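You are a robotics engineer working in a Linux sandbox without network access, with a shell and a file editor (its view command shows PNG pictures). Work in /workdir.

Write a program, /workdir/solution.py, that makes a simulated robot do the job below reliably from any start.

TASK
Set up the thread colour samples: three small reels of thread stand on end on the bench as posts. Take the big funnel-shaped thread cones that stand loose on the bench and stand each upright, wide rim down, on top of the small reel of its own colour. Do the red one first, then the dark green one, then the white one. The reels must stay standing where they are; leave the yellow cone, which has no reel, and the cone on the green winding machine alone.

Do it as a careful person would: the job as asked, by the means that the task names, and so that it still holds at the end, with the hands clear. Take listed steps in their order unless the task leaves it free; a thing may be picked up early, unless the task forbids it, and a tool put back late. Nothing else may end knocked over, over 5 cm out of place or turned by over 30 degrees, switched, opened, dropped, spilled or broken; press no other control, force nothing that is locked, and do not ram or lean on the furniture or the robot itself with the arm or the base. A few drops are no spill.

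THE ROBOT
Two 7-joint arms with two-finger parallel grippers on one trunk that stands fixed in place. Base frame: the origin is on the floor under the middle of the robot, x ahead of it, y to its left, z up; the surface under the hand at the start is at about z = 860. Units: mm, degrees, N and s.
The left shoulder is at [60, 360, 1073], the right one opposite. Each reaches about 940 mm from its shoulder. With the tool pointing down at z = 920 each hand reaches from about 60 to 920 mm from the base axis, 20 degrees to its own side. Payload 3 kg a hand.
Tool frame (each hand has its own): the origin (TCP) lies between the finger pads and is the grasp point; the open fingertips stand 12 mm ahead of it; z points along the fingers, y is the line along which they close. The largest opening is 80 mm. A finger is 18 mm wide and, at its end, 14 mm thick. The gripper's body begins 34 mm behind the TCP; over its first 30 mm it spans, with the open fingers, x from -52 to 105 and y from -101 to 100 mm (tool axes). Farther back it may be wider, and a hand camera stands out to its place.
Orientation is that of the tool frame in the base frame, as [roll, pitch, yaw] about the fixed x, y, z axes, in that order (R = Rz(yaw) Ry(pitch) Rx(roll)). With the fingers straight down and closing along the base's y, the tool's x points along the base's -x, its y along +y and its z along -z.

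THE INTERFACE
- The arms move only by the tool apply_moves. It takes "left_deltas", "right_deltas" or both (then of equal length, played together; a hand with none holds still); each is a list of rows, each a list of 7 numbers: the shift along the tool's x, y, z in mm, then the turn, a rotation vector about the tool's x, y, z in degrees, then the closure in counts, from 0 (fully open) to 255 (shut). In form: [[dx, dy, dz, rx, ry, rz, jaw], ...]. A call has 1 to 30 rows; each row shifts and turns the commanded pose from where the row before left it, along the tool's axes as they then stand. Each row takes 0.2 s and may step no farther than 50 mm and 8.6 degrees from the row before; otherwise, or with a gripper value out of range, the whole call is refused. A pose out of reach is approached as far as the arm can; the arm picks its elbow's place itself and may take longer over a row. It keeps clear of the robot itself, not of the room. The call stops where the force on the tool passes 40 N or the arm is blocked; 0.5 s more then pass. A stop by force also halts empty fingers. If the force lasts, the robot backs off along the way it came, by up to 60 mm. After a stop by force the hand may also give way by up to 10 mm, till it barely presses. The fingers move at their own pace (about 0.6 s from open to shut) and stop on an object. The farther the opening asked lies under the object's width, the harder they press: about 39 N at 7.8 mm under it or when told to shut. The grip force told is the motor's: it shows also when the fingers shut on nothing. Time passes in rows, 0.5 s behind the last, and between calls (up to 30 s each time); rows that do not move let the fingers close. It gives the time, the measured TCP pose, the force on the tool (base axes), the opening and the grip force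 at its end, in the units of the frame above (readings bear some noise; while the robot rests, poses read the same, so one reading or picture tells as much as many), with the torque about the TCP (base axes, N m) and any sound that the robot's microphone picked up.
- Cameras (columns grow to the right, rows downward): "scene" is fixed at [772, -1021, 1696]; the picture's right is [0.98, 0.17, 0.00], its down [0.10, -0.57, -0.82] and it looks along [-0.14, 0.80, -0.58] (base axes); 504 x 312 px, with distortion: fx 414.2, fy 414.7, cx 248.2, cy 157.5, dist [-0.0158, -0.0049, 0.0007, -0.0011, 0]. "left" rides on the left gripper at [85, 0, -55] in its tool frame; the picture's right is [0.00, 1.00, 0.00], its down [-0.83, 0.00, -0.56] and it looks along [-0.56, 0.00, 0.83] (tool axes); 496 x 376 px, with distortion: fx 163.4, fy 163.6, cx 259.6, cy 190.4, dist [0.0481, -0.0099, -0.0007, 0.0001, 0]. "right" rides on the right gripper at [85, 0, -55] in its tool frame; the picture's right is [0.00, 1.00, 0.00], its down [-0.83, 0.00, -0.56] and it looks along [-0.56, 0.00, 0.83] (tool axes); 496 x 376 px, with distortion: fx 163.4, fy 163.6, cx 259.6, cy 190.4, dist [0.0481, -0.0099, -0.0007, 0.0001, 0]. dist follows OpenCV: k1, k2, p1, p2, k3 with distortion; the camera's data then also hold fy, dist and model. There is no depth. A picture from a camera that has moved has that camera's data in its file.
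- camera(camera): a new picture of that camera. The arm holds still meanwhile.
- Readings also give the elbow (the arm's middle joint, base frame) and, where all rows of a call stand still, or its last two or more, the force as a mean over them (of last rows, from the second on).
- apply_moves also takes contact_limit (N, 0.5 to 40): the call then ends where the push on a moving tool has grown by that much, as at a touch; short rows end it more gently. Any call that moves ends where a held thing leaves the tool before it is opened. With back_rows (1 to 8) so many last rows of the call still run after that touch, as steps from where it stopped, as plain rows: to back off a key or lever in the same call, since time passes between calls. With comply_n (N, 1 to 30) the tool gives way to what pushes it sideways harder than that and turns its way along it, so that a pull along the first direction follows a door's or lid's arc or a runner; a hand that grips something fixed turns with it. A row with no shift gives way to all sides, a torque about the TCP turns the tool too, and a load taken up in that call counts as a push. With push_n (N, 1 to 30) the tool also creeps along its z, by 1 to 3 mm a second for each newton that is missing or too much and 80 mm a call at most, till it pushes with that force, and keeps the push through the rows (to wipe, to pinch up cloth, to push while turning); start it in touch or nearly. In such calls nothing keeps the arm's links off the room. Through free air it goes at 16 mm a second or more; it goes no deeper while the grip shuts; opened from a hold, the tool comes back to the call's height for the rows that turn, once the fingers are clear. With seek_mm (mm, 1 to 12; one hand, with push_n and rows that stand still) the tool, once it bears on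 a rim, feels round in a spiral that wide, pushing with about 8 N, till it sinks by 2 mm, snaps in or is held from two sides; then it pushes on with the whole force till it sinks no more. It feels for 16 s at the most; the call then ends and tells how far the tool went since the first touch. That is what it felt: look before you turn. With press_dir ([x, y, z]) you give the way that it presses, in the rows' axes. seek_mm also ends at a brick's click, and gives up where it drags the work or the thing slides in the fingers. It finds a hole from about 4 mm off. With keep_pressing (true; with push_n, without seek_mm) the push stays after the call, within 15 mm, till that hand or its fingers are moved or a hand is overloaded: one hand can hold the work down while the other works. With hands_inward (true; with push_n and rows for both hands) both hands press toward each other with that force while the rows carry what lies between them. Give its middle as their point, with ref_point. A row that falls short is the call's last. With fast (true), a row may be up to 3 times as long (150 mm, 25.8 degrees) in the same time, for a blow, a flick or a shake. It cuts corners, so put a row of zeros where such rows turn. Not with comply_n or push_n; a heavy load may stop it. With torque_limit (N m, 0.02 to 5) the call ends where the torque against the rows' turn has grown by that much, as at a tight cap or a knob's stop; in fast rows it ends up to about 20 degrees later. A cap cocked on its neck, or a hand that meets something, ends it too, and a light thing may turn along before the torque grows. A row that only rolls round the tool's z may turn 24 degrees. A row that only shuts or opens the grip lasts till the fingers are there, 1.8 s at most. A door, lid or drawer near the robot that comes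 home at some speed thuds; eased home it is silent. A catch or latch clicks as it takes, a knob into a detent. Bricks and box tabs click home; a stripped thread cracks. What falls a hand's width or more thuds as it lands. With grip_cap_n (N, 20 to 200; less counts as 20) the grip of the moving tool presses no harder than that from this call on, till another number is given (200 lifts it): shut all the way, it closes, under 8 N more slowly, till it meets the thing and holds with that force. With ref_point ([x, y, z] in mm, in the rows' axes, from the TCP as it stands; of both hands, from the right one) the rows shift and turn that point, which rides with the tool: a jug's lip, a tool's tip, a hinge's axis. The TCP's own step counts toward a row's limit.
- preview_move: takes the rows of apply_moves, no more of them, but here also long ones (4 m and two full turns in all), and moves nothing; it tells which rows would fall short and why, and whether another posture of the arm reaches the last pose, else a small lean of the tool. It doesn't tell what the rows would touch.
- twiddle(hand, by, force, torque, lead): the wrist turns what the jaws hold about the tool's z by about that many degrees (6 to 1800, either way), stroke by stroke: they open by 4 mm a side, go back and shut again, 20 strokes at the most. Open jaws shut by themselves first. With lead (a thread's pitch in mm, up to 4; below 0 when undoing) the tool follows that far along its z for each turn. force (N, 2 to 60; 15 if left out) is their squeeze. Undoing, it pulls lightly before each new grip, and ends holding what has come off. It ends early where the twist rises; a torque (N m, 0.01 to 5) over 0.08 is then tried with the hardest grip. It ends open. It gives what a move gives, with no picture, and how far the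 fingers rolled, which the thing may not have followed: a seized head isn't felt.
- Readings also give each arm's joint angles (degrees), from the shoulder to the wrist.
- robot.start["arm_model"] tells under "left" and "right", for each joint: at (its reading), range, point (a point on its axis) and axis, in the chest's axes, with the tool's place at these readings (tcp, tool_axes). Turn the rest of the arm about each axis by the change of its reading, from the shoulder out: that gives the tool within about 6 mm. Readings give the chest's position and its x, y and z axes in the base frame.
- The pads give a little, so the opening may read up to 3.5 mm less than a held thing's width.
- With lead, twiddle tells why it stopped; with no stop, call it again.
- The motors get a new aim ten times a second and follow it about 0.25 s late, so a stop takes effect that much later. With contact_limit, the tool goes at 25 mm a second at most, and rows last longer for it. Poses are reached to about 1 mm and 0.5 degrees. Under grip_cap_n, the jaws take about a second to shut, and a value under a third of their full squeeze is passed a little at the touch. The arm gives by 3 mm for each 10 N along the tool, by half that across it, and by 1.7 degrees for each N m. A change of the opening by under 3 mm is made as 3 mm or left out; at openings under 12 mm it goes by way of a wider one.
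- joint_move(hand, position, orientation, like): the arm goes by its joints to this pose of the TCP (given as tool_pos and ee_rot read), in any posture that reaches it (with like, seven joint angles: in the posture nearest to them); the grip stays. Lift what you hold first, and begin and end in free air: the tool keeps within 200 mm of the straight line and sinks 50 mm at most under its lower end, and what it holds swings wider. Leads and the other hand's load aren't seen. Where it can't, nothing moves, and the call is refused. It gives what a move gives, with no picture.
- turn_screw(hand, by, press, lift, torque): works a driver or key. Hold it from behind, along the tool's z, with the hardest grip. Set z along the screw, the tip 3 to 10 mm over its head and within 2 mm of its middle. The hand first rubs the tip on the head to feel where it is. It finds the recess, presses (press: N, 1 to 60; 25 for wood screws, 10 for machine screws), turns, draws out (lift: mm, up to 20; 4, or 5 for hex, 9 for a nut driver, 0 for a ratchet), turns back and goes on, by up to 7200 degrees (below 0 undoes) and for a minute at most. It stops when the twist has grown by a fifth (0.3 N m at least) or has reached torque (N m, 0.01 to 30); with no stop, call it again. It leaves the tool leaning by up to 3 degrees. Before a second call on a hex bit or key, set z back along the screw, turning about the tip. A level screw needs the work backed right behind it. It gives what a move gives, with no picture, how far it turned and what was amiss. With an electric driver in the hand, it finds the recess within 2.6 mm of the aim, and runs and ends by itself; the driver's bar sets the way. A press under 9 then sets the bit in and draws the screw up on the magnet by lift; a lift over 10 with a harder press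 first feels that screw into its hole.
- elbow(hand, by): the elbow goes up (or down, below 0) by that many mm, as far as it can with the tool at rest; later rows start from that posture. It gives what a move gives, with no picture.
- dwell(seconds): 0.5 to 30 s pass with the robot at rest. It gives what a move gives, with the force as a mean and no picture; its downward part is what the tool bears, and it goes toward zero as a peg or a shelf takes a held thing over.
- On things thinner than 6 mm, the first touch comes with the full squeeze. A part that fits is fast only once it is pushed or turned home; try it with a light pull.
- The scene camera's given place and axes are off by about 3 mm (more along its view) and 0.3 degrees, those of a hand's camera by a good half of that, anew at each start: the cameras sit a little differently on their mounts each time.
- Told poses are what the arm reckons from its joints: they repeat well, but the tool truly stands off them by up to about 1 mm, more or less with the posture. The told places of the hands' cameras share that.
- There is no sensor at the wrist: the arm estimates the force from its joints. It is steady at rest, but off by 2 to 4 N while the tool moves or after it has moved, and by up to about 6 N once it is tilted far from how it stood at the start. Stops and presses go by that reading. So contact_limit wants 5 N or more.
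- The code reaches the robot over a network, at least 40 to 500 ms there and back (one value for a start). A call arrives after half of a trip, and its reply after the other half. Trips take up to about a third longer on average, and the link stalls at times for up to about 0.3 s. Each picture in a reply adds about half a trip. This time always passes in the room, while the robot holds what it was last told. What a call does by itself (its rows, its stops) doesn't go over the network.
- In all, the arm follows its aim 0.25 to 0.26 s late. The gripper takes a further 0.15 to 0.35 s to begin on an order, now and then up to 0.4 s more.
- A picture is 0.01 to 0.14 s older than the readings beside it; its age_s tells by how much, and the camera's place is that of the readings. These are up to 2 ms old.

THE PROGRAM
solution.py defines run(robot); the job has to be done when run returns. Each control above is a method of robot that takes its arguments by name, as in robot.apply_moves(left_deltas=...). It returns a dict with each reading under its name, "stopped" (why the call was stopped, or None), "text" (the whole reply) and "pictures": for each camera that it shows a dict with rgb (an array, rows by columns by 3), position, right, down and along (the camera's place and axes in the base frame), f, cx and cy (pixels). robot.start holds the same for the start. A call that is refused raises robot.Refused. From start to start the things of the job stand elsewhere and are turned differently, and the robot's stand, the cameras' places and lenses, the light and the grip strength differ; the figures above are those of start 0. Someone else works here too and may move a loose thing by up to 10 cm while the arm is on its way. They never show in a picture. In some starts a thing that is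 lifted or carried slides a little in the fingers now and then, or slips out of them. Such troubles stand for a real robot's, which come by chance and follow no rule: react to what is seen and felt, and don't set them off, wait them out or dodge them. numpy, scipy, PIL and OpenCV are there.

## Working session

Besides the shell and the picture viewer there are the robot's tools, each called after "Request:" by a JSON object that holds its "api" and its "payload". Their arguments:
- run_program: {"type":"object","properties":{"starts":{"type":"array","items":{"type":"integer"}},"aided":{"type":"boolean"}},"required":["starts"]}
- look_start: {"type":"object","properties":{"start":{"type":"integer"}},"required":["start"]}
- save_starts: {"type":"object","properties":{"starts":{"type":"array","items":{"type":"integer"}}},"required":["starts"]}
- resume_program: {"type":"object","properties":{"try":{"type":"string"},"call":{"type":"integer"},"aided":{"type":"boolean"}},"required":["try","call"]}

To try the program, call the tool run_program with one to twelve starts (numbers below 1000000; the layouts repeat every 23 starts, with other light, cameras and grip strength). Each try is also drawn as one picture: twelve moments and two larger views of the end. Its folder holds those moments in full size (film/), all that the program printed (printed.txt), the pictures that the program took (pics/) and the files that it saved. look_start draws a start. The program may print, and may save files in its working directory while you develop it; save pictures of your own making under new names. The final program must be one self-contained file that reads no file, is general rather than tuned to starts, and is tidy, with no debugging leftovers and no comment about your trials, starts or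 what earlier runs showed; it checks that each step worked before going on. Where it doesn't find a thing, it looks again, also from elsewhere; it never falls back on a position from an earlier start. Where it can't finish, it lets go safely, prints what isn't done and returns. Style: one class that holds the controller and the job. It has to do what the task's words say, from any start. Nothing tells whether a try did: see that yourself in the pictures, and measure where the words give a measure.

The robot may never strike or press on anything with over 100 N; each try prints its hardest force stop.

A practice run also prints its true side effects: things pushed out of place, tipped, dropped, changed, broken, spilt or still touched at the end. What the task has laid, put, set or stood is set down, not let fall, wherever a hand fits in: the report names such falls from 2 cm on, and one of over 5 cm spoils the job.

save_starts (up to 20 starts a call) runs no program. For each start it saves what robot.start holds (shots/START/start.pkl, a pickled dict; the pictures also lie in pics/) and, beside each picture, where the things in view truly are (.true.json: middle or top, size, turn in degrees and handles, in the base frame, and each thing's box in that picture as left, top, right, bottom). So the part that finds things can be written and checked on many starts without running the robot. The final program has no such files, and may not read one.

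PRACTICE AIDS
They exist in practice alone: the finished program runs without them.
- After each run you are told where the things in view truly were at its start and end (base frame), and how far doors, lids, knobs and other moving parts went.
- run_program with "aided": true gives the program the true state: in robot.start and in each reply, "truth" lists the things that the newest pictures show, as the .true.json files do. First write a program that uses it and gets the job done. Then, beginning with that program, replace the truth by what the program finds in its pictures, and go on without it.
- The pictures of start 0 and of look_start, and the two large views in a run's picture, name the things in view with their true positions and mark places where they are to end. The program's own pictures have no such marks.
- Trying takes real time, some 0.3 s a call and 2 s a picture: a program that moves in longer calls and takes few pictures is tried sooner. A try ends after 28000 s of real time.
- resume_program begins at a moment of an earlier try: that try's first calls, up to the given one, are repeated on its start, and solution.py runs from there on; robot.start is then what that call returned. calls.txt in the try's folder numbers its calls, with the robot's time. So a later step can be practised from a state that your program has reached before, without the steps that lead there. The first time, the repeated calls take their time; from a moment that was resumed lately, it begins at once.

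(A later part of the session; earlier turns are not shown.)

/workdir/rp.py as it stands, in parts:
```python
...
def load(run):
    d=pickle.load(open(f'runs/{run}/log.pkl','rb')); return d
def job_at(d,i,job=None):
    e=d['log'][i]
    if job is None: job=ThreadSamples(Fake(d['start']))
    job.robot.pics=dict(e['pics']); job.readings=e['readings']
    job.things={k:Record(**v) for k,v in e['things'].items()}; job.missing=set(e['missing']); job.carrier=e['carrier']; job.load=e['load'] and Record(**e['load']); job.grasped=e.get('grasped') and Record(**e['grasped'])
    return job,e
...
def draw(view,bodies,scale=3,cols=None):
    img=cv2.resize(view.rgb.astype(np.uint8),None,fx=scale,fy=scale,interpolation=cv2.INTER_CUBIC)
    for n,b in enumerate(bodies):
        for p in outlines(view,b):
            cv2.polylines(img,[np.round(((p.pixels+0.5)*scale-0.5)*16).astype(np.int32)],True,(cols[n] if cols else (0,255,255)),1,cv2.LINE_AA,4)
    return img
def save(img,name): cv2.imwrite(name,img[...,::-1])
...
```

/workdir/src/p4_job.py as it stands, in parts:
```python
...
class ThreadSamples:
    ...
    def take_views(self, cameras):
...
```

View /workdir/runs/009_start23/film.png

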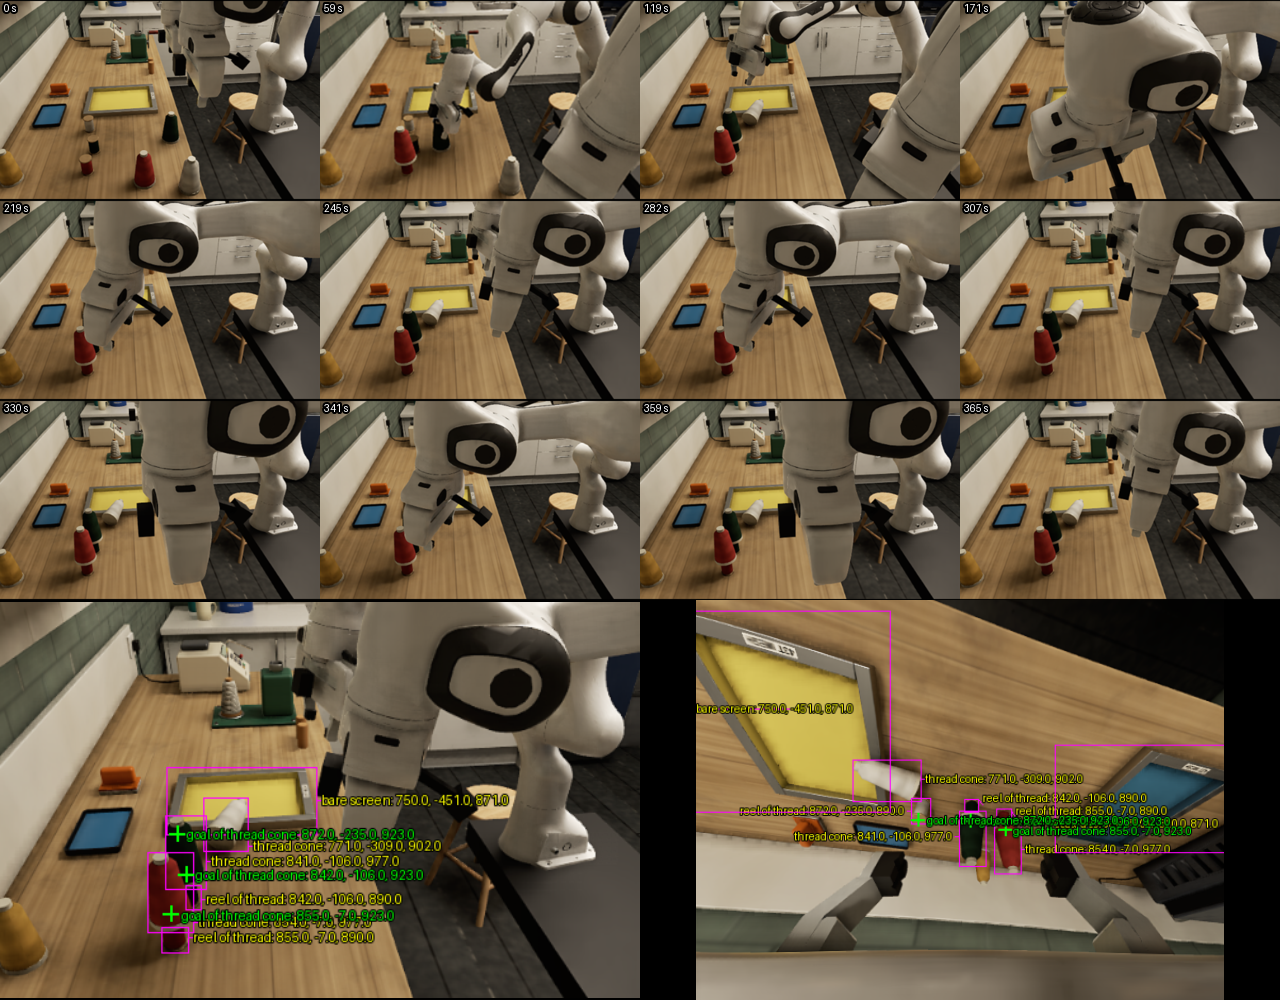

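```bash
cd /workdir && cut -c1-260 runs/009_start23/trace.txt | sed -n 1,110p
```

```text
     1.6 l rows  3 [599.9, 165.6, 1170.2] [179.8, 9.9, 165.0] q[17, -4, 3, 111, -1, 63, 5] w79.9 F[0.3, 0.0, -1.6] 
     3.0 r rows  3 [600.0, -164.6, 1169.5] [-179.9, 9.7, -164.9] q[10, -4, 10, 111, 0, 63, 5] w79.9 F[-0.6, -0.5, -1.2] 
LOOK0 l/r/s 1.0s cr(1,2,0) 1.00/3.0 cg(1,2,0) 0.93/3.0 cy[1090,2,860] 0.95/3.0 cw(1,3,0) 0.95/3.0 rr(1,3,0) 0.98/2.7 rg(1,2,0) 0.86/2.8 rw(0,1,0) 0.98/2.8 
>>> PLAN 3s red up right [33. 88.  0.  0.] head 22 cpu 0.1
     6.7 l rows  7 [559.7, 399.8, 1198.9] [-180.0, 15.3, 134.8] q[11, -18, -17, 121, 7, 66, -54] w79.9 F[0.2, 0.7, -0.7] 
     9.8 r rows 11 [675.3, 53.8, 1007.6] [179.9, 33.2, -158.0] q[26, 26, 8, 104, -27, 20, 33] w79.9 F[-1.5, -0.3, 1.2] 
LOOK1 r 0.1s cr(-0,1,0) 1.00/1.0 cy(2,2,0) 0.92/1.0 rr(1,2,0) 0.99/1.0 rg(0,2,0) 0.94/1.0 rw~0.70/0.1 
    10.8 r rows  1 [674.1, 52.4, 992.8] [179.9, 33.1, -158.6] q[27, 27, 6, 104, -28, 18, 35] w79.9 F[-0.4, -0.4, 2.1] 
    13.2 r rows  9 [673.5, 51.7, 948.1] [179.9, 33.1, -158.1] q[29, 31, 3, 105, -31, 13, 38] w79.9 F[-1.5, 0.0, 1.2] 
LOOK2 r 0.1s cr(0,1,0) 0.94/1.0 cy~0.71/0.1 rr(1,2,0) 0.81/1.0 rg(-0,2,0) 0.90/1.0 
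    15.5 r rows  1 [673.6, 51.5, 948.3] [179.8, 33.1, -158.1] q[29, 31, 3, 105, -31, 13, 38] w44.0 F[-0.9, 0.0, 1.3] 
    16.5 r rows  2 [673.8, 51.0, 963.1] [179.9, 33.1, -158.1] q[28, 30, 4, 105, -30, 15, 37] w44.0 F[-1.2, -0.1, -3.3] 
    20.2 r rows 10 [761.0, 39.0, 962.0] [-179.8, 32.8, -160.4] q[24, 41, 7, 86, -25, 22, 28] w44.0 F[-1.6, 0.3, -0.9] 
    22.6 r rows  8 [855.8, -6.5, 1032.1] [179.3, 33.2, -156.5] q[15, 51, 16, 60, -16, 38, 7] w44.0 F[-0.4, -0.3, -2.0] 
LOOK3 r/s 0.1s cr(1,1,-3)t1/0 HELD 0.84/2.0 cg(1,2,0) 0.97/1.0 cy(2,2,0) 0.97/1.9 cw(1,3,0) 0.89/1.0 rr(-0,1,0) 0.97/1.8 rg~0.80/0.4 
    24.0 r rows  2 [854.1, -6.1, 1022.1] [-179.7, 32.7, -156.0] q[15, 51, 15, 61, -17, 37, 8] w44.0 F[-0.1, 0.5, -1.3] 
    27.4 r rows 16 [853.9, -6.1, 1008.2] [-179.9, 33.0, -156.1] q[15, 52, 14, 62, -17, 35, 8] w44.0 F[0.1, 1.0, -1.0] stopped in row 14 (right hand): the force on the tool changed by as much as
    28.7 r rows  7 [853.8, -6.0, 1008.3] [-179.7, 33.0, -156.0] q[15, 52, 14, 62, -17, 35, 8] w44.0 F[-0.1, 0.2, -1.2] stopped in row 4 (right hand): the force on the tool changed by as much as 
LOOK4 r 0.1s cr(1,0,-3)t1/1 HELD 0.80/1.0 cy(2,1,0) 0.95/0.9 rr~0.95/0.5 rg~0.74/0.3 
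    30.1 r rows  1 [853.8, -5.9, 1008.2] [-179.5, 32.3, -155.9] q[15, 52, 14, 61, -17, 36, 8] w79.9 F[-0.5, 0.5, -2.0] 
    31.7 r rows  5 [854.2, -6.7, 1065.9] [-179.5, 32.3, -155.9] q[16, 50, 15, 56, -16, 43, 7] w79.9 F[-0.9, 0.7, -0.5] 
LOOK5 r 0.1s cr(-0,0,0) 1.00/1.0 cy(2,2,0) 0.97/1.0 rr~0.88/0.1 
>>> PLAN 32s green up right [20. 88.  0.  0.] head 23 cpu 0.1
    35.2 r rows 12 [563.2, -146.9, 1005.5] [179.8, 20.0, -156.8] q[2, -2, 21, 139, 3, 23, -2] w79.9 F[-0.3, 0.1, 0.4] 
LOOK6 r 0.1s cr(-1,0,0) 0.99/1.0 cg(0,1,0) 1.00/1.0 cy(2,2,0) 0.92/1.0 cw(-1,3,0) 0.87/1.0 rr(-0,2,0) 0.99/1.0 rg(-0,2,0) 0.92/1.0 rw(0,1,0) 0.92/1.0 
    36.2 r rows  1 [561.9, -146.6, 993.5] [-179.9, 20.3, -156.7] q[2, -1, 21, 140, 1, 21, -1] w79.9 F[-0.3, 0.6, 1.1] 
    38.8 r rows 10 [562.6, -146.9, 946.9] [179.9, 19.7, -157.2] q[3, 5, 20, 141, -5, 15, 4] w79.9 F[-0.6, -0.7, 1.8] 
LOOK7 r 0.1s cg(1,1,0) 0.84/1.0 cw(-0,3,0) 0.89/0.8 
    40.6 r rows  1 [562.7, -147.1, 947.1] [179.8, 19.8, -157.3] q[2, 5, 20, 141, -5, 15, 4] w45.1 F[-0.8, -1.0, 1.6] 
    41.6 r rows  2 [562.4, -147.2, 962.3] [179.8, 19.8, -157.3] q[2, 3, 20, 141, -2, 17, 2] w45.1 F[-0.3, -0.4, -2.3] 
    45.7 r rows 12 [753.5, -119.5, 963.3] [-179.8, 19.7, -147.2] q[3, 32, 18, 98, -7, 33, -11] w40.0 F[-2.1, -1.3, 4.0] 
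    47.1 r rows  9 [753.7, -119.7, 963.2] [-179.9, 19.9, -147.1] q[3, 32, 18, 98, -7, 32, -11] w40.0 F[-1.1, -1.1, 0.7] stopped in row 4 (right hand): the force on the tool changed by as much as 
    48.5 r rows  9 [753.5, -119.0, 963.2] [-179.9, 19.9, -147.1] q[3, 32, 18, 98, -7, 32, -11] w40.0 F[-1.2, -0.8, -0.5] stopped in row 4 (right hand): the force on the tool changed by as much as 
    49.8 r rows  1 [753.5, -119.0, 963.2] [-179.9, 19.9, -147.1] q[3, 32, 18, 98, -7, 32, -11] w79.9 F[-1.1, -0.6, -0.6] 
    51.4 r rows  5 [752.8, -119.2, 1020.6] [-179.9, 19.9, -147.1] q[2, 27, 19, 96, -6, 39, -12] w79.9 F[-0.4, 0.3, -1.6] 
LOOK8 r 0.1s cr(-1,1,0) 1.00/1.0 cg(1,2,0) 1.00/1.0 cy(3,2,0) 0.97/1.0 rr(-0,2,0) 1.00/0.7 rg~0.98/0.4 rw(-1,2,0) 0.99/1.0 
>>> The green cone: the cone slid too far in the fingers.
    53.4 r rows  6 [751.9, -118.4, 1089.9] [-179.9, 19.8, -147.1] q[2, 24, 20, 91, -4, 47, -12] w79.9 F[0.4, 0.4, -2.5] 
LOOK9 l/r/s 0.2s cr(-0,1,0) 0.98/3.0 cg(0,1,0) 0.98/3.0 cy(2,2,0) 0.95/3.0 cw(0,3,0) 0.93/2.0 rr(0,2,0) 0.96/1.7 rg(-0,2,0) 0.89/1.5 rw(-1,2,0) 0.96/2.1 
>>> PLAN 53s green up right [20. 88.  0.  0.] head 19 cpu 0.1
    55.5 r rows  3 [747.6, -121.7, 1007.3] [-179.9, 20.2, -160.6] q[7, 26, 14, 99, -10, 35, 6] w79.9 F[-0.9, -1.2, 0.6] 
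LOOK10 r 0.1s cr(-1,1,0) 1.00/1.0 cg(0,1,0) 1.00/1.0 cy(2,2,0) 0.97/1.0 rr(-0,2,0) 0.99/1.0 rw(-1,2,0) 0.99/1.0 
    56.5 r rows  1 [747.5, -122.3, 992.1] [-179.8, 20.2, -161.0] q[7, 27, 13, 100, -10, 34, 7] w79.9 F[-0.2, -0.5, 1.4] 
    58.9 r rows  9 [747.2, -121.8, 947.3] [179.9, 19.7, -161.1] q[8, 31, 12, 100, -11, 30, 7] w79.9 F[-0.1, 0.5, 1.8] 
LOOK11 r 0.1s cr(-0,1,0) 0.91/0.6 cg(-0,1,0) 0.78/1.0 rr(0,2,0) 0.99/1.0 rw(-2,2,0) 0.92/1.0 
    61.0 r rows  1 [746.7, -121.7, 947.5] [179.8, 19.7, -161.1] q[8, 31, 12, 101, -11, 30, 7] w44.0 F[-0.4, 0.1, 1.0] 
    62.0 r rows  2 [746.7, -121.4, 963.1] [179.9, 19.7, -161.1] q[8, 30, 12, 100, -11, 31, 7] w44.0 F[0.0, -0.4, -3.0] 
    64.5 r rows  5 [766.4, -140.4, 962.5] [-179.9, 19.6, -149.7] q[1, 33, 18, 96, -8, 33, -10] w44.0 F[-1.7, 1.0, -1.1] 
    66.7 r rows  8 [841.3, -104.2, 1032.1] [-179.9, 19.6, -149.7] q[7, 46, 16, 63, -9, 53, -9] w43.3 F[-1.3, 1.0, -0.7] 
LOOK12 r/s 0.1s cr(-1,1,0) 0.97/2.0 cg(-0,1,-2)t0/1 HELD 0.87/1.9 cy(2,2,0) 1.00/1.0 cw(0,3,0) 0.90/1.0 rr(-0,2,0) 0.98/1.3 rg(-0,2,0) 0.95/0.8 rw(-2,2,0) 0.98/0.8 
    68.1 r rows  2 [842.6, -103.1, 1021.2] [-179.9, 19.6, -149.7] q[7, 46, 16, 64, -9, 52, -9] w42.2 F[0.4, 1.1, 0.3] 
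    70.7 r rows 16 [842.9, -103.8, 1013.2] [-180.0, 19.8, -149.8] q[7, 47, 16, 65, -9, 51, -9] w42.2 F[-0.7, -0.3, 1.9] stopped in row 9 (right hand): the force on the tool changed by as much as 
    72.2 r rows 11 [842.8, -103.3, 1013.2] [-179.8, 19.7, -149.7] q[7, 47, 16, 64, -10, 51, -9] w42.2 F[-0.3, -0.2, 1.1] stopped in row 5 (right hand): the force on the tool changed by as much as 
LOOK13 r 0.1s cr(-1,1,0) 0.92/1.0 cg(-0,1,-2)t1/1 HELD 0.83/1.0 rr(-0,2,0) 0.99/0.7 rg~0.96/0.3 rw(-2,2,0) 0.98/0.8 
    73.8 r rows  1 [842.8, -103.3, 1013.1] [-179.8, 19.7, -149.8] q[7, 47, 16, 64, -9, 51, -9] w79.9 F[-0.2, -0.1, 0.4] 
    75.4 r rows  5 [842.4, -103.2, 1070.5] [-179.8, 19.6, -149.8] q[8, 45, 16, 58, -9, 58, -9] w79.9 F[0.6, -1.1, -1.4] 
LOOK14 r 0.1s cr(-1,1,0) 1.00/1.0 cg(0,1,0) 1.00/1.0 cy(2,2,0) 0.96/1.0 rr~1.00/0.4 rw(-2,2,0) 0.98/0.7 
>>> PLAN 75s white up right [20. 88.  0.  0.] head 43 cpu 0.1
    79.5 r rows 15 [541.2, 93.7, 1006.4] [180.0, 19.9, -136.7] q[20, 17, 24, 115, -12, 30, 8] w79.9 F[-1.0, -0.6, -0.6] 
LOOK15 r 0.1s cr(-1,1,0) 1.00/1.0 cy~0.07/0.1 cw(-1,0,0) 0.88/1.0 rr(-0,2,0) 0.97/1.0 rg~0.91/0.5 
    80.5 r rows  1 [540.3, 91.0, 992.9] [179.9, 19.9, -136.7] q[20, 17, 24, 116, -13, 29, 9] w79.9 F[-1.6, 0.3, 1.1] 
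    82.9 r rows  9 [540.3, 91.2, 948.3] [179.9, 19.9, -136.7] q[22, 22, 21, 117, -17, 24, 12] w79.9 F[-1.1, 0.9, 1.3] 
LOOK16 r 0.1s cr(-1,1,0) 0.94/0.8 cy~0.92/0.1 cw(-1,-0,0) 0.82/1.0 rr(-1,2,0) 0.98/1.0 
    85.0 r rows  1 [540.5, 90.9, 948.4] [179.9, 19.9, -136.7] q[22, 22, 21, 117, -17, 24, 12] w43.3 F[-1.0, 0.6, 1.3] 
    86.0 r rows  2 [540.5, 90.4, 963.4] [179.9, 19.8, -136.8] q[21, 20, 22, 117, -16, 25, 10] w43.3 F[-0.9, 0.6, -3.2] 
    91.2 r rows 18 [776.5, -245.1, 964.3] [-179.7, 20.0, -140.9] q[-12, 32, 23, 99, -2, 35, -32] w39.2 F[-1.4, 2.5, 0.0] 
    92.6 r rows 12 [776.4, -245.1, 964.2] [-179.6, 20.0, -140.9] q[-12, 32, 23, 99, -2, 35, -32] w39.2 F[-1.3, 2.5, 0.3] stopped in row 4 (right hand): the force on the tool changed by as much as 
    93.9 r rows 11 [776.4, -245.1, 964.2] [-179.6, 20.0, -140.9] q[-12, 32, 23, 99, -2, 35, -32] w39.6 F[-1.3, 2.2, 0.2] stopped in row 4 (right hand): the force on the tool changed by as much as 
    95.3 r rows  1 [776.4, -245.1, 964.2] [-179.6, 20.0, -140.9] q[-12, 32, 23, 99, -2, 35, -32] w79.5 F[-1.4, 2.4, -0.2] 
    96.9 r rows  5 [776.5, -244.9, 1021.7] [-179.6, 20.0, -141.0] q[-13, 27, 24, 96, -1, 41, -32] w79.5 F[-0.5, -0.9, -1.8] 
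LOOK17 r 0.1s cg(-0,1,0) 1.00/1.0 cy(2,3,0) 0.96/1.0 cw(-1,-1,0) 0.94/1.0 rr~0.99/0.5 rg(-0,2,0) 0.95/0.9 rw(-2,2,0) 0.97/0.8 
>>> The white cone: the cone slid too far in the fingers.
    98.9 r rows  6 [776.8, -245.7, 1090.5] [-179.6, 20.0, -140.9] q[-13, 24, 24, 91, 0, 50, -32] w79.5 F[-0.7, 0.4, -1.7] 
LOOK18 l/r/s 0.2s cr(-1,1,0) 0.98/2.7 cg(0,2,0) 0.97/2.9 cy(1,2,0) 0.94/3.0 cw(-1,0,0) 0.87/2.9 rr(-0,2,0) 0.95/1.3 rg(-0,2,0) 0.89/1.1 rw(-1,2,0) 0.97/0.8 
>>> PLAN 99s white up right [20. 88.  0.  0.] head 9 cpu 0.1
   101.9 r rows  7 [776.5, -242.7, 1006.0] [179.6, 20.1, -170.9] q[-2, 26, 13, 99, -9, 35, 5] w79.5 F[1.0, -0.8, 1.0] 
LOOK19 r 0.1s cr(-2,1,0) 0.98/1.0 cg(0,2,0) 0.92/0.9 cy~0.71/0.1 cw(-1,0,0) 0.97/1.0 rr(-0,2,0) 0.99/1.0 rg(0,2,0) 0.90/0.9 
   102.9 r rows  1 [775.1, -243.3, 993.2] [-179.9, 20.0, -170.7] q[-2, 27, 12, 100, -10, 34, 6] w79.5 F[-0.1, -0.2, -0.6] 
   105.6 r rows 10 [776.3, -245.4, 946.9] [-179.9, 20.0, -170.7] q[-1, 31, 11, 101, -11, 29, 7] w79.5 F[-0.3, 0.3, 1.8] 
LOOK20 r 0.1s cr(-1,1,0) 0.99/0.6 cg~0.81/0.3 cw(-1,0,0) 0.93/0.9 rr(-0,2,0) 1.00/1.0 rg~0.71/1.0 
   106.6 r rows  1 [775.8, -243.1, 948.0] [-179.9, 20.0, -170.7] q[-1, 31, 11, 101, -11, 29, 7] w79.5 F[-0.7, -0.6, 0.4] 
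   108.3 r rows  1 [775.8, -243.2, 948.1] [-180.0, 20.0, -170.7] q[-1, 31, 11, 101, -11, 29, 7] w43.3 F[-0.8, -0.7, 0.7] 
   109.3 r rows  2 [775.6, -243.3, 963.4] [-180.0, 19.9, -170.7] q[-1, 29, 12, 101, -10, 31, 6] w43.3 F[0.0, -1.6, -2.2] 
   112.5 r rows  8 [792.9, -237.8, 962.4] [179.6, 20.1, -151.8] q[-9, 34, 20, 95, -6, 34, -17] w43.3 F[-0.9, -1.7, -1.0] 
   114.0 r rows  7 [804.3, -236.6, 1018.4] [-179.6, 20.1, -144.6] q[-11, 33, 24, 89, -5, 43, -25] w0.0 F[-1.1, -0.1, 0.2] stopped in row 5 (right hand): the held thing left the tool; the commanded 
>>> The white cone: the cone slipped out of the fingers.
   115.4 r rows  1 [804.2, -236.6, 1018.4] [-179.6, 20.1, -144.6] q[-11, 33, 23, 89, -5, 43, -25] w79.9 F[-0.9, -0.1, 0.2] 
   117.2 r rows  6 [804.3, -236.5, 1090.7] [-179.6, 20.1, -144.6] q[-11, 29, 24, 83, -4, 51, -25] w79.9 F[-1.0, 0.4, 0.0] 
LOOK21 l/r/s 0.6s cr(-1,2,0) 0.97/2.9 cg(0,2,0) 0.96/2.9 cy(1,2,0) 0.94/3.0 rr(-0,3,0) 0.96/1.1 rg(0,2,0) 0.89/1.0 rw(-1,2,0) 0.97/0.8 MISSING [('cone', 'white')]
LOOK22 l/r/s 0.6s cr(-1,2,0) 0.97/2.9 cg(0,3,0) 0.96/2.9 cy(1,2,0) 0.94/3.0 rr(-0,3,0) 0.95/1.1 rg(0,2,0) 0.89/1.0 rw(-1,2,0) 0.97/0.8 MISSING [('cone', 'white')]
   121.3 r rows  7 [599.6, -165.2, 1169.1] [179.9, 10.2, -165.2] q[-6, -5, 26, 112, 2, 62, 4] w79.9 F[0.5, 0.7, -0.4] 
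   123.6 l rows  7 [600.0, 164.6, 1169.9] [179.9, 9.8, 165.2] q[16, -4, 4, 111, -1, 63, 6] w79.9 F[1.0, 0.5, -1.2] 
LOOK23 l/r/s 0.7s cr(-1,2,0) 0.99/3.0 cg(0,3,0) 0.98/2.5 cy(1,2,0) 0.94/3.0 rr(0,3,0) 0.97/1.3 rg(0,2,0) 0.89/0.8 rw(-1,2,0) 0.96/1.9 MISSING [('cone', 'white')]
   127.0 l rows  4 [729.3, 170.2, 1151.1] [-179.9, 5.3, 154.9] q[13, 22, 3, 77, 0, 75, -9] w79.9 F[-1.1, -0.5, 0.2] 
   129.6 r rows  4 [729.6, -170.4, 1150.6] [-179.9, 4.9, -155.1] q[-3, 24, 24, 77, -10, 76, -4] w79.9 F[0.1, 0.8, -1.1] 
LOOK24 l/r/s 0.7s cr(-1,2,0) 0.96/3.0 cg(1,3,0) 0.99/1.8 cy(1,2,0) 0.96/3.0 rr(1,3,0) 0.98/1.1 rg(1,2,0) 0.91/0.6 rw(-1,1,0) 0.99/1.1 MISSING [('cone', 'white')]
   132.7 l rows  6 [540.6, 190.3, 1129.7] [179.7, 15.2, 139.7] q[13, -16, 4, 132, 9, 51, -27] w79.9 F[0.5, 0.3, -0.5] 
   134.7 r rows  6 [540.4, -190.8, 1128.9] [-179.7, 15.0, -139.9] q[-10, -18, 26, 131, 17, 52, -33] w79.9 F[1.0, 0.8, -0.3] 
LOOK25 l/r/s 0.7s cr(-1,2,0) 0.97/3.0 cg(1,3,0) 0.97/2.9 cy(1,1,0) 0.94/2.0 rr(0,2,0) 0.97/1.8 rg(0,2,0) 0.88/1.4 rw(-1,2,0) 0.82/1.7 MISSING [('cone', 'white')]
   138.0 l rows  6 [699.1, 300.7, 1169.8] [-179.8, 15.0, 110.1] q[7, 11, -6, 92, 16, 73, -73] w79.9 F[-2.4, -1.5, -0.5] 
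   140.2 r rows  6 [699.6, -300.4, 1168.9] [179.5, 15.1, -110.0] q[-14, 12, 17, 92, 11, 72, -70] w79.9 F[-0.6, 2.0, -0.2] 
LOOK26 l/r/s 0.7s cr(-1,2,0) 0.98/1.9 cg(0,3,0) 0.98/2.0 cy(0,1,0) 0.95/3.0 rr~0.88/0.4 rg(0,2,0) 0.91/0.5 rw(-1,2,0) 0.93/0.8 MISSING [('cone', 'white')]
   144.9 r rows 10 [640.3, -329.2, 1219.6] [-179.8, 0.1, 179.9] q[-9, 4, 13, 92, -1, 84, 4] w79.9 F[-0.3, -1.1, 0.3] 
   148.5 l rows 10 [640.6, 329.5, 1219.4] [179.9, 0.0, 179.9] q[12, 4, -9, 92, 0, 84, 2] w79.9 F[-0.7, 0.4, -0.2] 
LOOK27 l/r/s 0.7s cr(-1,2,0) 0.98/3.0 cg(1,3,0) 0.99/2.9 cy(0,1,0) 0.99/1.0 rr(1,3,0) 0.98/1.3 rg(1,2,0) 0.97/0.8 rw(-1,2,0) 0.93/1.3 MISSING [('cone', 'white')]
>>> The white cone: cannot find the white cone.
LOOK28 l/r/s 0.7s cr(-0,3,0) 0.98/3.0 cg(1,3,0) 0.99/2.9 cy(0,1,0) 0.99/1.0 rr(1,3,0) 0.98/1.3 rg(1,3,0) 0.94/0.9 rw(-0,3,0) 0.93/1.2 MISSING [('cone', 'white')]
LOOK29 l/r/s 0.7s cr(0,3,0) 0.98/3.0 cg(1,4,0) 0.99/2.9 cy(0,1,0) 0.99/1.0 rr(2,3,0) 0.98/1.3 rg(1,3,0) 0.94/0.9 rw(-0,3,0) 0.94/1.2 MISSING [('cone', 'white')]
   154.0 r rows  6 [600.3, -165.6, 1168.9] [-179.7, 9.9, -165.2] q[-1, -4, 20, 111, 0, 63, 5] w79.9 F[0.7, -1.4, 0.1] 
   156.0 l rows  6 [600.2, 164.7, 1170.6] [179.9, 10.1, 165.1] q[20, -4, 0, 111, -1, 63, 6] w79.9 F[0.2, -1.6, -0.1] 
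```

```bash
cd /workdir && cut -c1-260 runs/009_start2/trace.txt | sed -n 1,100p
```

```text
     1.4 r rows  3 [599.8, -164.4, 1169.7] [179.9, 9.7, -164.8] q[11, -4, 9, 111, 0, 63, 5] w80.0 F[1.8, -1.4, -0.1] 
     3.0 l rows  3 [599.4, 165.1, 1170.1] [-180.0, 10.0, 165.1] q[13, -4, 7, 111, 0, 63, 5] w80.0 F[1.1, -1.0, 0.0] 
LOOK0 l/r/s 1.0s cr(1,0,0) 0.97/3.0 cg(-0,-0,0) 0.99/3.0 cy[1012,12,860] 0.98/2.2 cw(-0,0,0) 0.95/3.0 rr(1,1,0) 0.99/2.0 rg(0,1,0) 0.94/2.3 rw(-0,0,0) 0.98/2.2 
>>> PLAN 3s red up right [45. 88.  0.  0.] head 27 via [790. 170. 860.] up cpu 1.0
     8.5 l rows  7 [560.0, 400.8, 1200.3] [-179.7, 15.3, 134.8] q[6, -17, -14, 120, 9, 67, -55] w80.0 F[0.2, -1.3, 1.2] 
    11.8 r rows 10 [919.4, -26.5, 1027.2] [-179.9, 44.8, -152.6] q[16, 66, 11, 40, -6, 31, -7] w80.0 F[0.2, -0.9, -0.9] 
LOOK1 r 0.1s cr(-1,1,0) 1.00/1.0 cy~0.96/0.2 rr(0,0,0) 0.98/1.0 
    13.5 r rows  3 [917.9, -26.7, 993.9] [-179.8, 45.0, -152.6] q[16, 67, 11, 43, -6, 26, -7] w80.0 F[0.6, 1.1, -0.3] 
    16.2 r rows 10 [917.1, -26.3, 947.7] [-179.8, 45.0, -152.6] q[16, 71, 11, 42, -6, 23, -8] w80.0 F[-0.1, 1.0, -1.8] 
LOOK2 r 0.1s cr(1,2,0) 0.94/1.0 rr(0,-0,0) 0.96/1.0 rg~0.15/0.3 
    18.5 r rows  1 [917.3, -26.7, 947.2] [179.7, 45.2, -153.1] q[16, 71, 11, 42, -5, 23, -7] w45.2 F[-0.3, 1.2, -0.1] 
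    19.6 r rows  2 [917.5, -26.8, 963.1] [179.8, 45.2, -153.0] q[16, 69, 11, 43, -5, 24, -7] w45.2 F[0.2, 1.0, -1.7] 
    22.3 r rows 20 [860.0, -48.0, 1023.4] [-179.6, 45.4, -152.8] q[13, 45, 11, 77, -5, 13, -5] w0.0 F[-0.4, -0.6, 0.5] stopped in row 4 (right hand): the held thing left the tool; the commanded 
>>> The red cone: the cone slipped out of the fingers.
    23.9 r rows  1 [860.1, -48.1, 1023.2] [-179.6, 45.3, -152.8] q[13, 45, 11, 77, -5, 13, -5] w80.0 F[-0.5, -0.5, 0.2] 
    25.9 r rows  6 [860.2, -48.3, 1089.5] [-179.7, 45.3, -152.8] q[12, 41, 12, 75, -5, 20, -5] w80.0 F[-1.9, 0.5, -0.1] 
LOOK3 l/r/s 0.3s cr(0,2,0) 0.99/3.0 cg(-0,-0,0) 0.96/1.0 cy(0,0,0) 0.79/3.0 cw(-1,-0,0) 0.95/2.0 rr(0,0,0) 0.98/1.9 rg(1,1,0) 0.92/1.2 rw(0,0,0) 0.87/1.2 
>>> PLAN 26s red up right [39. 88.  0.  0.] head 21 via [800. 120. 860.] up cpu 1.1
    30.0 r rows  3 [902.8, -29.6, 1015.6] [-179.8, 39.2, -158.2] q[19, 60, 6, 47, -7, 33, 2] w80.0 F[-0.4, 0.9, -0.5] 
LOOK4 r 0.1s cr(-0,2,0) 1.00/1.0 cy~0.96/0.2 rr(0,0,0) 0.99/1.0 rg~0.83/0.1 
    31.6 r rows  2 [902.9, -29.1, 992.5] [179.7, 39.0, -159.1] q[19, 62, 5, 48, -7, 32, 3] w80.0 F[0.1, 1.6, -1.0] 
    34.1 r rows  9 [902.8, -29.6, 948.9] [179.7, 39.0, -159.1] q[19, 65, 5, 48, -7, 28, 3] w80.0 F[0.2, 1.1, 0.9] 
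LOOK5 r 0.1s cr(1,2,0) 0.96/1.0 rr~0.95/0.3 rg~0.36/1.0 rw~0.72/0.7 MISSING [('reel', 'green')]
LOOK6 l/r/s 0.6s cr(1,2,0) 0.87/3.0 cg~0.89/0.4 cy(1,0,0) 0.96/2.0 cw(-1,-0,0) 0.91/2.0 rr~0.60/1.9 rg~0.61/2.1 rw~0.55/1.2 MISSING [('reel', 'green')]
    38.3 r rows  6 [902.8, -29.6, 1014.3] [180.0, 38.6, -158.3] q[19, 61, 6, 46, -6, 34, 2] w80.0 F[0.0, 1.8, 0.5] 
LOOK7 l/r/s 0.2s cr(1,2,0) 0.93/3.0 cg~0.93/0.4 cy(0,0,0) 0.96/2.2 cw(-1,-0,0) 0.93/2.0 rr(0,0,0) 0.98/1.9 rg(0,1,0) 0.89/1.3 rw(1,1,0) 0.82/0.6 
>>> PLAN 38s red up right [39. 88.  0.  0.] head 21 via [800. 120. 860.] up cpu 1.0
    42.3 r rows  3 [903.3, -28.9, 1016.1] [-180.0, 39.3, -158.7] q[19, 61, 5, 47, -7, 33, 3] w80.0 F[-0.2, 0.0, -0.1] 
LOOK8 r 0.1s cr(0,2,0) 1.00/1.0 cy~0.95/0.2 rr(0,0,0) 0.99/1.0 rg~0.76/0.1 
    43.9 r rows  2 [903.4, -29.1, 992.6] [-179.9, 39.3, -158.7] q[19, 62, 5, 48, -7, 31, 3] w80.0 F[0.1, 0.0, -2.7] 
    46.4 r rows  9 [903.5, -29.3, 948.6] [179.8, 38.6, -158.8] q[19, 66, 5, 47, -7, 29, 3] w80.0 F[0.7, -0.1, 1.5] 
LOOK9 r 0.1s cr(1,2,0) 0.97/1.0 rr~0.98/0.3 rg~0.36/1.0 rw~0.67/0.7 MISSING [('reel', 'green')]
LOOK10 l/r/s 0.6s cr(1,2,0) 0.87/3.0 cg~0.94/0.4 cy(0,-0,0) 0.97/2.0 cw(-1,-1,0) 0.91/2.0 rr~0.61/2.0 rg~0.67/2.1 rw~0.63/1.1 MISSING [('reel', 'green')]
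    50.6 r rows  6 [903.8, -29.3, 1013.5] [179.8, 38.6, -158.8] q[19, 61, 5, 46, -6, 35, 2] w80.0 F[-0.2, 1.9, -1.0] 
LOOK11 l/r/s 0.2s cr(1,2,0) 0.93/3.0 cg~0.94/0.4 cy(0,0,0) 0.97/2.2 cw(-1,-1,0) 0.93/2.0 rr(0,-0,0) 0.98/1.9 rg(0,0,0) 0.88/1.3 rw(1,1,0) 0.82/0.6 
>>> PLAN 51s red up right [39. 88.  0.  0.] head 21 via [800. 120. 860.] up cpu 1.1
    54.7 r rows  3 [903.0, -28.9, 1015.8] [-179.6, 38.9, -158.4] q[19, 61, 5, 46, -7, 34, 3] w80.0 F[-0.1, 1.7, -1.7] 
LOOK12 r 0.1s cr(0,2,0) 1.00/1.0 cy~0.94/0.2 rr(0,0,0) 0.99/1.0 rg~0.81/0.1 
    56.2 r rows  2 [903.2, -29.2, 993.0] [-180.0, 39.4, -158.7] q[19, 62, 5, 48, -7, 31, 3] w80.0 F[0.9, 0.3, 1.4] 
    59.0 r rows 10 [903.2, -29.1, 948.0] [179.7, 39.1, -158.6] q[19, 66, 5, 48, -6, 28, 2] w80.0 F[-1.8, 0.0, -0.9] 
LOOK13 r 0.2s cr(1,2,0) 0.95/1.0 rr~0.93/0.3 rg~0.29/1.0 rw~0.66/0.7 MISSING [('reel', 'green')]
LOOK14 l/r/s 0.6s cr(1,2,0) 0.87/3.0 cg~0.95/0.3 cy(0,-0,0) 0.97/2.0 cw(-2,-1,0) 0.91/2.0 rr~0.58/1.9 rg~0.68/2.1 rw~0.55/1.1 MISSING [('reel', 'green')]
    63.1 r rows  6 [903.7, -29.1, 1015.5] [180.0, 38.7, -158.3] q[19, 61, 5, 46, -6, 35, 2] w80.0 F[-0.2, 0.7, 0.6] 
LOOK15 l/r/s 0.2s cr(0,2,0) 0.93/3.0 cg~0.95/0.3 cy(-0,0,0) 0.96/2.2 cw(-2,-1,0) 0.93/2.0 rr(0,-0,0) 0.98/1.9 rg(0,0,0) 0.90/1.3 rw(1,1,0) 0.78/0.6 
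>>> PLAN 63s red up right [39. 88.  0.  0.] head 21 via [800. 120. 860.] up cpu 1.2
    68.0 r rows  7 [903.7, -29.1, 1014.2] [179.7, 39.2, -158.6] q[19, 61, 6, 46, -6, 34, 2] w80.0 F[0.0, 1.3, -0.7] 
LOOK16 r 0.1s cr(0,2,0) 1.00/1.0 cy~0.97/0.2 rr(0,-0,0) 0.99/1.0 rg~0.69/0.1 
    69.6 r rows  2 [902.5, -29.3, 993.5] [180.0, 38.8, -158.8] q[19, 62, 5, 48, -6, 32, 3] w80.0 F[0.7, -0.9, 0.5] 
    72.4 r rows 10 [903.6, -29.4, 948.0] [-179.6, 39.0, -158.2] q[19, 66, 4, 48, -7, 28, 3] w80.0 F[-0.1, 2.0, -0.2] 
LOOK17 r 0.1s cr(1,2,0) 0.95/1.0 rr~0.96/0.3 rg~0.22/0.9 rw~0.67/0.7 MISSING [('reel', 'green')]
LOOK18 l/r/s 0.6s cr(1,2,0) 0.86/3.0 cg~0.94/0.3 cy(0,-0,0) 0.97/2.0 cw(-2,-1,0) 0.90/2.0 rr~0.58/1.9 rg~0.66/2.1 rw~0.60/1.1 MISSING [('reel', 'green')]
    76.5 r rows  6 [903.8, -29.4, 1014.1] [-179.6, 39.0, -158.3] q[19, 61, 5, 46, -6, 34, 2] w80.0 F[-0.6, 0.6, 0.4] 
LOOK19 l/r/s 0.2s cr(1,2,0) 0.93/3.0 cg~0.95/0.3 cy(-0,0,0) 0.96/2.2 cw(-2,-1,0) 0.94/2.0 rr(0,-0,0) 0.98/1.9 rg(0,0,0) 0.90/1.3 rw(1,1,0) 0.81/0.6 
>>> The red cone: the hand did not get round the cone.
    80.1 r rows  7 [903.8, -30.1, 1090.2] [-179.6, 39.0, -158.2] q[20, 61, 5, 34, -6, 45, 1] w80.0 F[-0.2, 0.8, -1.4] 
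LOOK20 l/r/s 0.2s cr(0,2,0) 0.99/2.8 cg(-0,-0,0) 0.97/0.6 cy(-0,0,0) 0.98/3.0 cw(-2,-1,0) 0.94/2.0 rr(1,0,0) 0.98/2.0 rg(0,0,0) 0.88/1.1 rw(1,1,0) 0.81/0.6 
>>> PLAN 80s red up right [39. 88.  0.  0.] head 21 via [800. 120. 860.] up cpu 1.1
    84.5 r rows  5 [902.8, -29.3, 1016.0] [179.5, 39.3, -158.8] q[19, 60, 5, 47, -6, 33, 2] w80.0 F[0.4, -0.2, 0.4] 
LOOK21 r 0.1s cr(0,2,0) 1.00/1.0 cy~0.94/0.2 rr(0,0,0) 0.98/1.0 rg~0.77/0.1 
    86.1 r rows  2 [903.2, -29.4, 991.8] [179.8, 38.8, -158.6] q[19, 62, 5, 47, -6, 32, 2] w80.0 F[-1.3, -0.7, -1.1] 
    88.6 r rows  9 [903.3, -29.3, 947.5] [-179.8, 38.9, -158.7] q[19, 66, 4, 47, -6, 28, 3] w80.0 F[0.4, 1.9, 0.5] 
LOOK22 r 0.2s cr(1,2,0) 0.95/1.0 rr~0.96/0.3 rg~0.29/1.0 rw~0.67/0.7 MISSING [('reel', 'green')]
LOOK23 l/r/s 0.7s cr(1,2,0) 0.86/3.0 cg~0.95/0.3 cy(0,0,0) 0.97/2.0 cw(-2,-1,0) 0.91/2.0 rr~0.59/2.0 rg~0.62/2.0 rw~0.55/1.1 MISSING [('reel', 'green')]
    93.0 r rows  6 [903.0, -29.5, 1014.8] [-179.8, 38.8, -158.7] q[19, 61, 4, 46, -6, 34, 3] w80.0 F[-0.2, -1.0, 0.4] 
LOOK24 l/r/s 0.2s cr(1,2,0) 0.93/3.0 cg~0.95/0.3 cy(-0,0,0) 0.97/2.2 cw(-2,-1,0) 0.94/2.0 rr(0,0,0) 0.98/1.9 rg(0,0,0) 0.91/1.3 rw(1,1,0) 0.82/0.6 
>>> PLAN 93s red up right [39. 88.  0.  0.] head 21 via [800. 120. 860.] up cpu 1.1
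    97.0 r rows  3 [903.4, -28.5, 1015.1] [-179.8, 38.8, -158.7] q[19, 61, 4, 46, -6, 34, 3] w80.0 F[0.5, -1.0, 0.5] 
LOOK25 r 0.1s cr(0,2,0) 1.00/1.0 cy~0.96/0.2 rr(0,0,0) 0.99/1.0 rg~0.77/0.1 
    98.6 r rows  2 [903.0, -28.6, 993.1] [179.8, 39.3, -158.5] q[19, 62, 5, 48, -6, 31, 2] w80.0 F[-0.2, -0.6, 2.0] 
   101.3 r rows 10 [903.0, -29.2, 947.5] [179.9, 39.3, -158.5] q[19, 65, 5, 48, -6, 27, 2] w80.0 F[1.2, -1.3, -0.9] 
LOOK26 r 0.2s cr(1,2,0) 0.95/1.0 rr~0.93/0.2 rg~0.35/1.0 rw~0.65/0.6 MISSING [('reel', 'green')]
LOOK27 l/r/s 0.7s cr(1,2,0) 0.85/3.0 cg~0.95/0.3 cy(0,0,0) 0.97/2.0 cw(-2,-1,0) 0.90/2.0 rr~0.57/1.9 rg~0.63/2.1 rw~0.53/1.1 MISSING [('reel', 'green')]
   105.7 r rows  6 [903.1, -29.2, 1016.2] [179.8, 39.3, -158.4] q[19, 60, 5, 47, -6, 33, 2] w80.0 F[0.8, 1.0, -1.3] 
LOOK28 l/r/s 0.2s cr(1,2,0) 0.93/3.0 cg~0.95/0.3 cy(-0,0,0) 0.97/2.2 cw(-2,-1,0) 0.93/2.0 rr(0,0,0) 0.98/2.0 rg(0,0,0) 0.89/1.3 rw(1,1,0) 0.78/0.6 
>>> PLAN 106s red up right [39. 88.  0.  0.] head 21 via [800. 120. 860.] up cpu 1.1
   109.7 r rows  3 [904.3, -28.9, 1014.3] [-179.8, 38.8, -158.7] q[19, 61, 4, 45, -6, 34, 2] w80.0 F[0.0, 0.4, -1.6] 
LOOK29 r 0.1s cr(0,2,0) 1.00/1.0 cy~0.93/0.2 rr(0,0,0) 0.99/1.0 rg~0.82/0.1 
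   111.3 r rows  2 [903.4, -29.2, 992.9] [-179.8, 38.8, -158.8] q[19, 62, 4, 47, -6, 32, 3] w80.0 F[-1.1, 1.7, -2.5] 
   114.1 r rows  9 [904.0, -29.3, 948.3] [-180.0, 39.1, -158.5] q[19, 66, 4, 47, -6, 28, 2] w80.0 F[-2.5, -0.1, 0.5] 
LOOK30 r 0.1s cr(1,2,0) 0.96/1.0 rr~0.98/0.3 rg~0.30/0.9 rw~0.68/0.7 MISSING [('reel', 'green')]
LOOK31 l/r/s 0.7s cr(1,2,0) 0.87/3.0 cg~0.94/0.3 cy(0,0,0) 0.97/2.0 cw(-2,-1,0) 0.90/2.0 rr~0.60/1.9 rg~0.64/2.1 rw~0.56/1.1 MISSING [('reel', 'green')]
   118.4 r rows  6 [903.1, -28.8, 1015.1] [-180.0, 39.0, -158.5] q[19, 61, 5, 47, -6, 34, 2] w80.0 F[0.0, -0.7, 1.6] 
LOOK32 l/r/s 0.2s cr(0,2,0) 0.93/3.0 cg~0.95/0.3 cy(-0,0,0) 0.96/2.2 cw(-2,-1,0) 0.94/2.0 rr(1,0,0) 0.98/1.9 rg(0,0,0) 0.90/1.3 rw(1,1,0) 0.80/0.6 
>>> PLAN 118s red up right [39. 88.  0.  0.] head 21 via [800. 120. 860.] up cpu 1.2
   122.7 r rows  3 [904.0, -29.6, 1014.6] [-180.0, 39.0, -158.5] q[19, 61, 5, 46, -6, 34, 2] w80.0 F[0.5, -0.5, 0.8] 
LOOK33 r 0.1s cr(0,2,0) 1.00/1.0 cy~0.95/0.2 rr(0,0,0) 0.99/1.0 rg~0.78/0.1 
   124.3 r rows  2 [902.9, -29.4, 994.1] [180.0, 39.1, -158.5] q[19, 62, 5, 48, -6, 31, 2] w80.0 F[0.1, 0.0, 0.8] 
   127.0 r rows 10 [903.1, -29.3, 947.4] [-180.0, 39.0, -158.5] q[19, 66, 4, 48, -6, 28, 2] w80.0 F[0.2, -0.8, -1.8] 
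LOOK34 r 0.2s cr(1,2,0) 0.95/1.0 rr~0.96/0.2 rg~0.31/1.0 rw~0.69/0.7 MISSING [('reel', 'green')]
LOOK35 l/r/s 0.7s cr(1,2,0) 0.86/3.0 cg~0.95/0.3 cy(0,-0,0) 0.97/2.0 cw(-2,-1,0) 0.90/2.0 rr~0.58/1.9 rg~0.65/2.1 rw~0.56/1.1 MISSING [('reel', 'green')]
   131.2 r rows  6 [903.2, -29.3, 1014.6] [-180.0, 39.0, -158.5] q[19, 61, 5, 47, -6, 34, 2] w80.0 F[-0.1, 1.3, 0.0] 
LOOK36 l/r/s 0.2s cr(0,2,0) 0.93/3.0 cg~0.95/0.3 cy(-0,0,0) 0.97/2.2 cw(-2,-1,0) 0.93/2.0 rr(0,-0,0) 0.98/1.9 rg(0,0,0) 0.90/1.3 rw(1,1,0) 0.80/0.6 
>>> The red cone: the hand did not get round the cone.
   134.6 r rows  7 [902.6, -29.1, 1089.8] [-180.0, 39.0, -158.5] q[20, 61, 5, 36, -5, 45, 1] w80.0 F[0.4, 0.7, 0.6] 
LOOK37 l/r/s 0.2s cr(0,2,0) 0.99/2.8 cg(-1,0,0) 0.97/0.5 cy(-0,0,0) 0.98/3.0 cw(-2,-1,0) 0.94/2.0 rr(1,0,0) 0.99/2.0 rg(0,0,0) 0.88/1.1 rw(1,1,0) 0.81/0.6 
>>> PLAN 135s red up right [39. 88.  0.  0.] head 21 via [800. 120. 860.] up cpu 1.1
   138.6 r rows  3 [903.3, -29.9, 1016.1] [-180.0, 39.2, -158.5] q[19, 61, 4, 47, -5, 34, 2] w80.0 F[-0.1, -0.8, -0.9] 
LOOK38 r 0.1s cr(0,2,0) 1.00/1.0 cy~0.95/0.2 rr(1,0,0) 0.99/1.0 rg~0.83/0.1 
   140.2 r rows  2 [902.7, -29.8, 992.8] [-180.0, 39.1, -158.5] q[19, 62, 4, 48, -6, 31, 2] w80.0 F[-0.1, -2.1, 0.2] 
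   142.8 r rows  9 [903.0, -28.7, 947.7] [180.0, 39.0, -159.0] q[20, 66, 4, 48, -6, 28, 3] w80.0 F[0.3, 0.5, -1.5] 
```

```bash
cd /workdir && export OMP_NUM_THREADS=1 OPENBLAS_NUM_THREADS=1 && cat > t1.py <<'E'
from rp import *
d=load('009_start2')
job,e=job_at(d,6)
views=job.take_views([c for c,_ in e['pics']])
ims=[]
for v in views:
    a=draw(v,list(job.things.values()),2)
    m=(np.dstack([v.maps['red'],v.maps['green'],v.maps['white']])*255).astype(np.uint8); m[v.covered]=m[v.covered]//2+60
    m=cv2.resize(m,None,fx=2,fy=2,interpolation=cv2.INTER_NEAREST)
    ims.append(np.hstack([a,m]))
save(ims[1],'v/a.png'); save(ims[2],'v/b.png')
E
python3 t1.py
```

```text
(no output)
```

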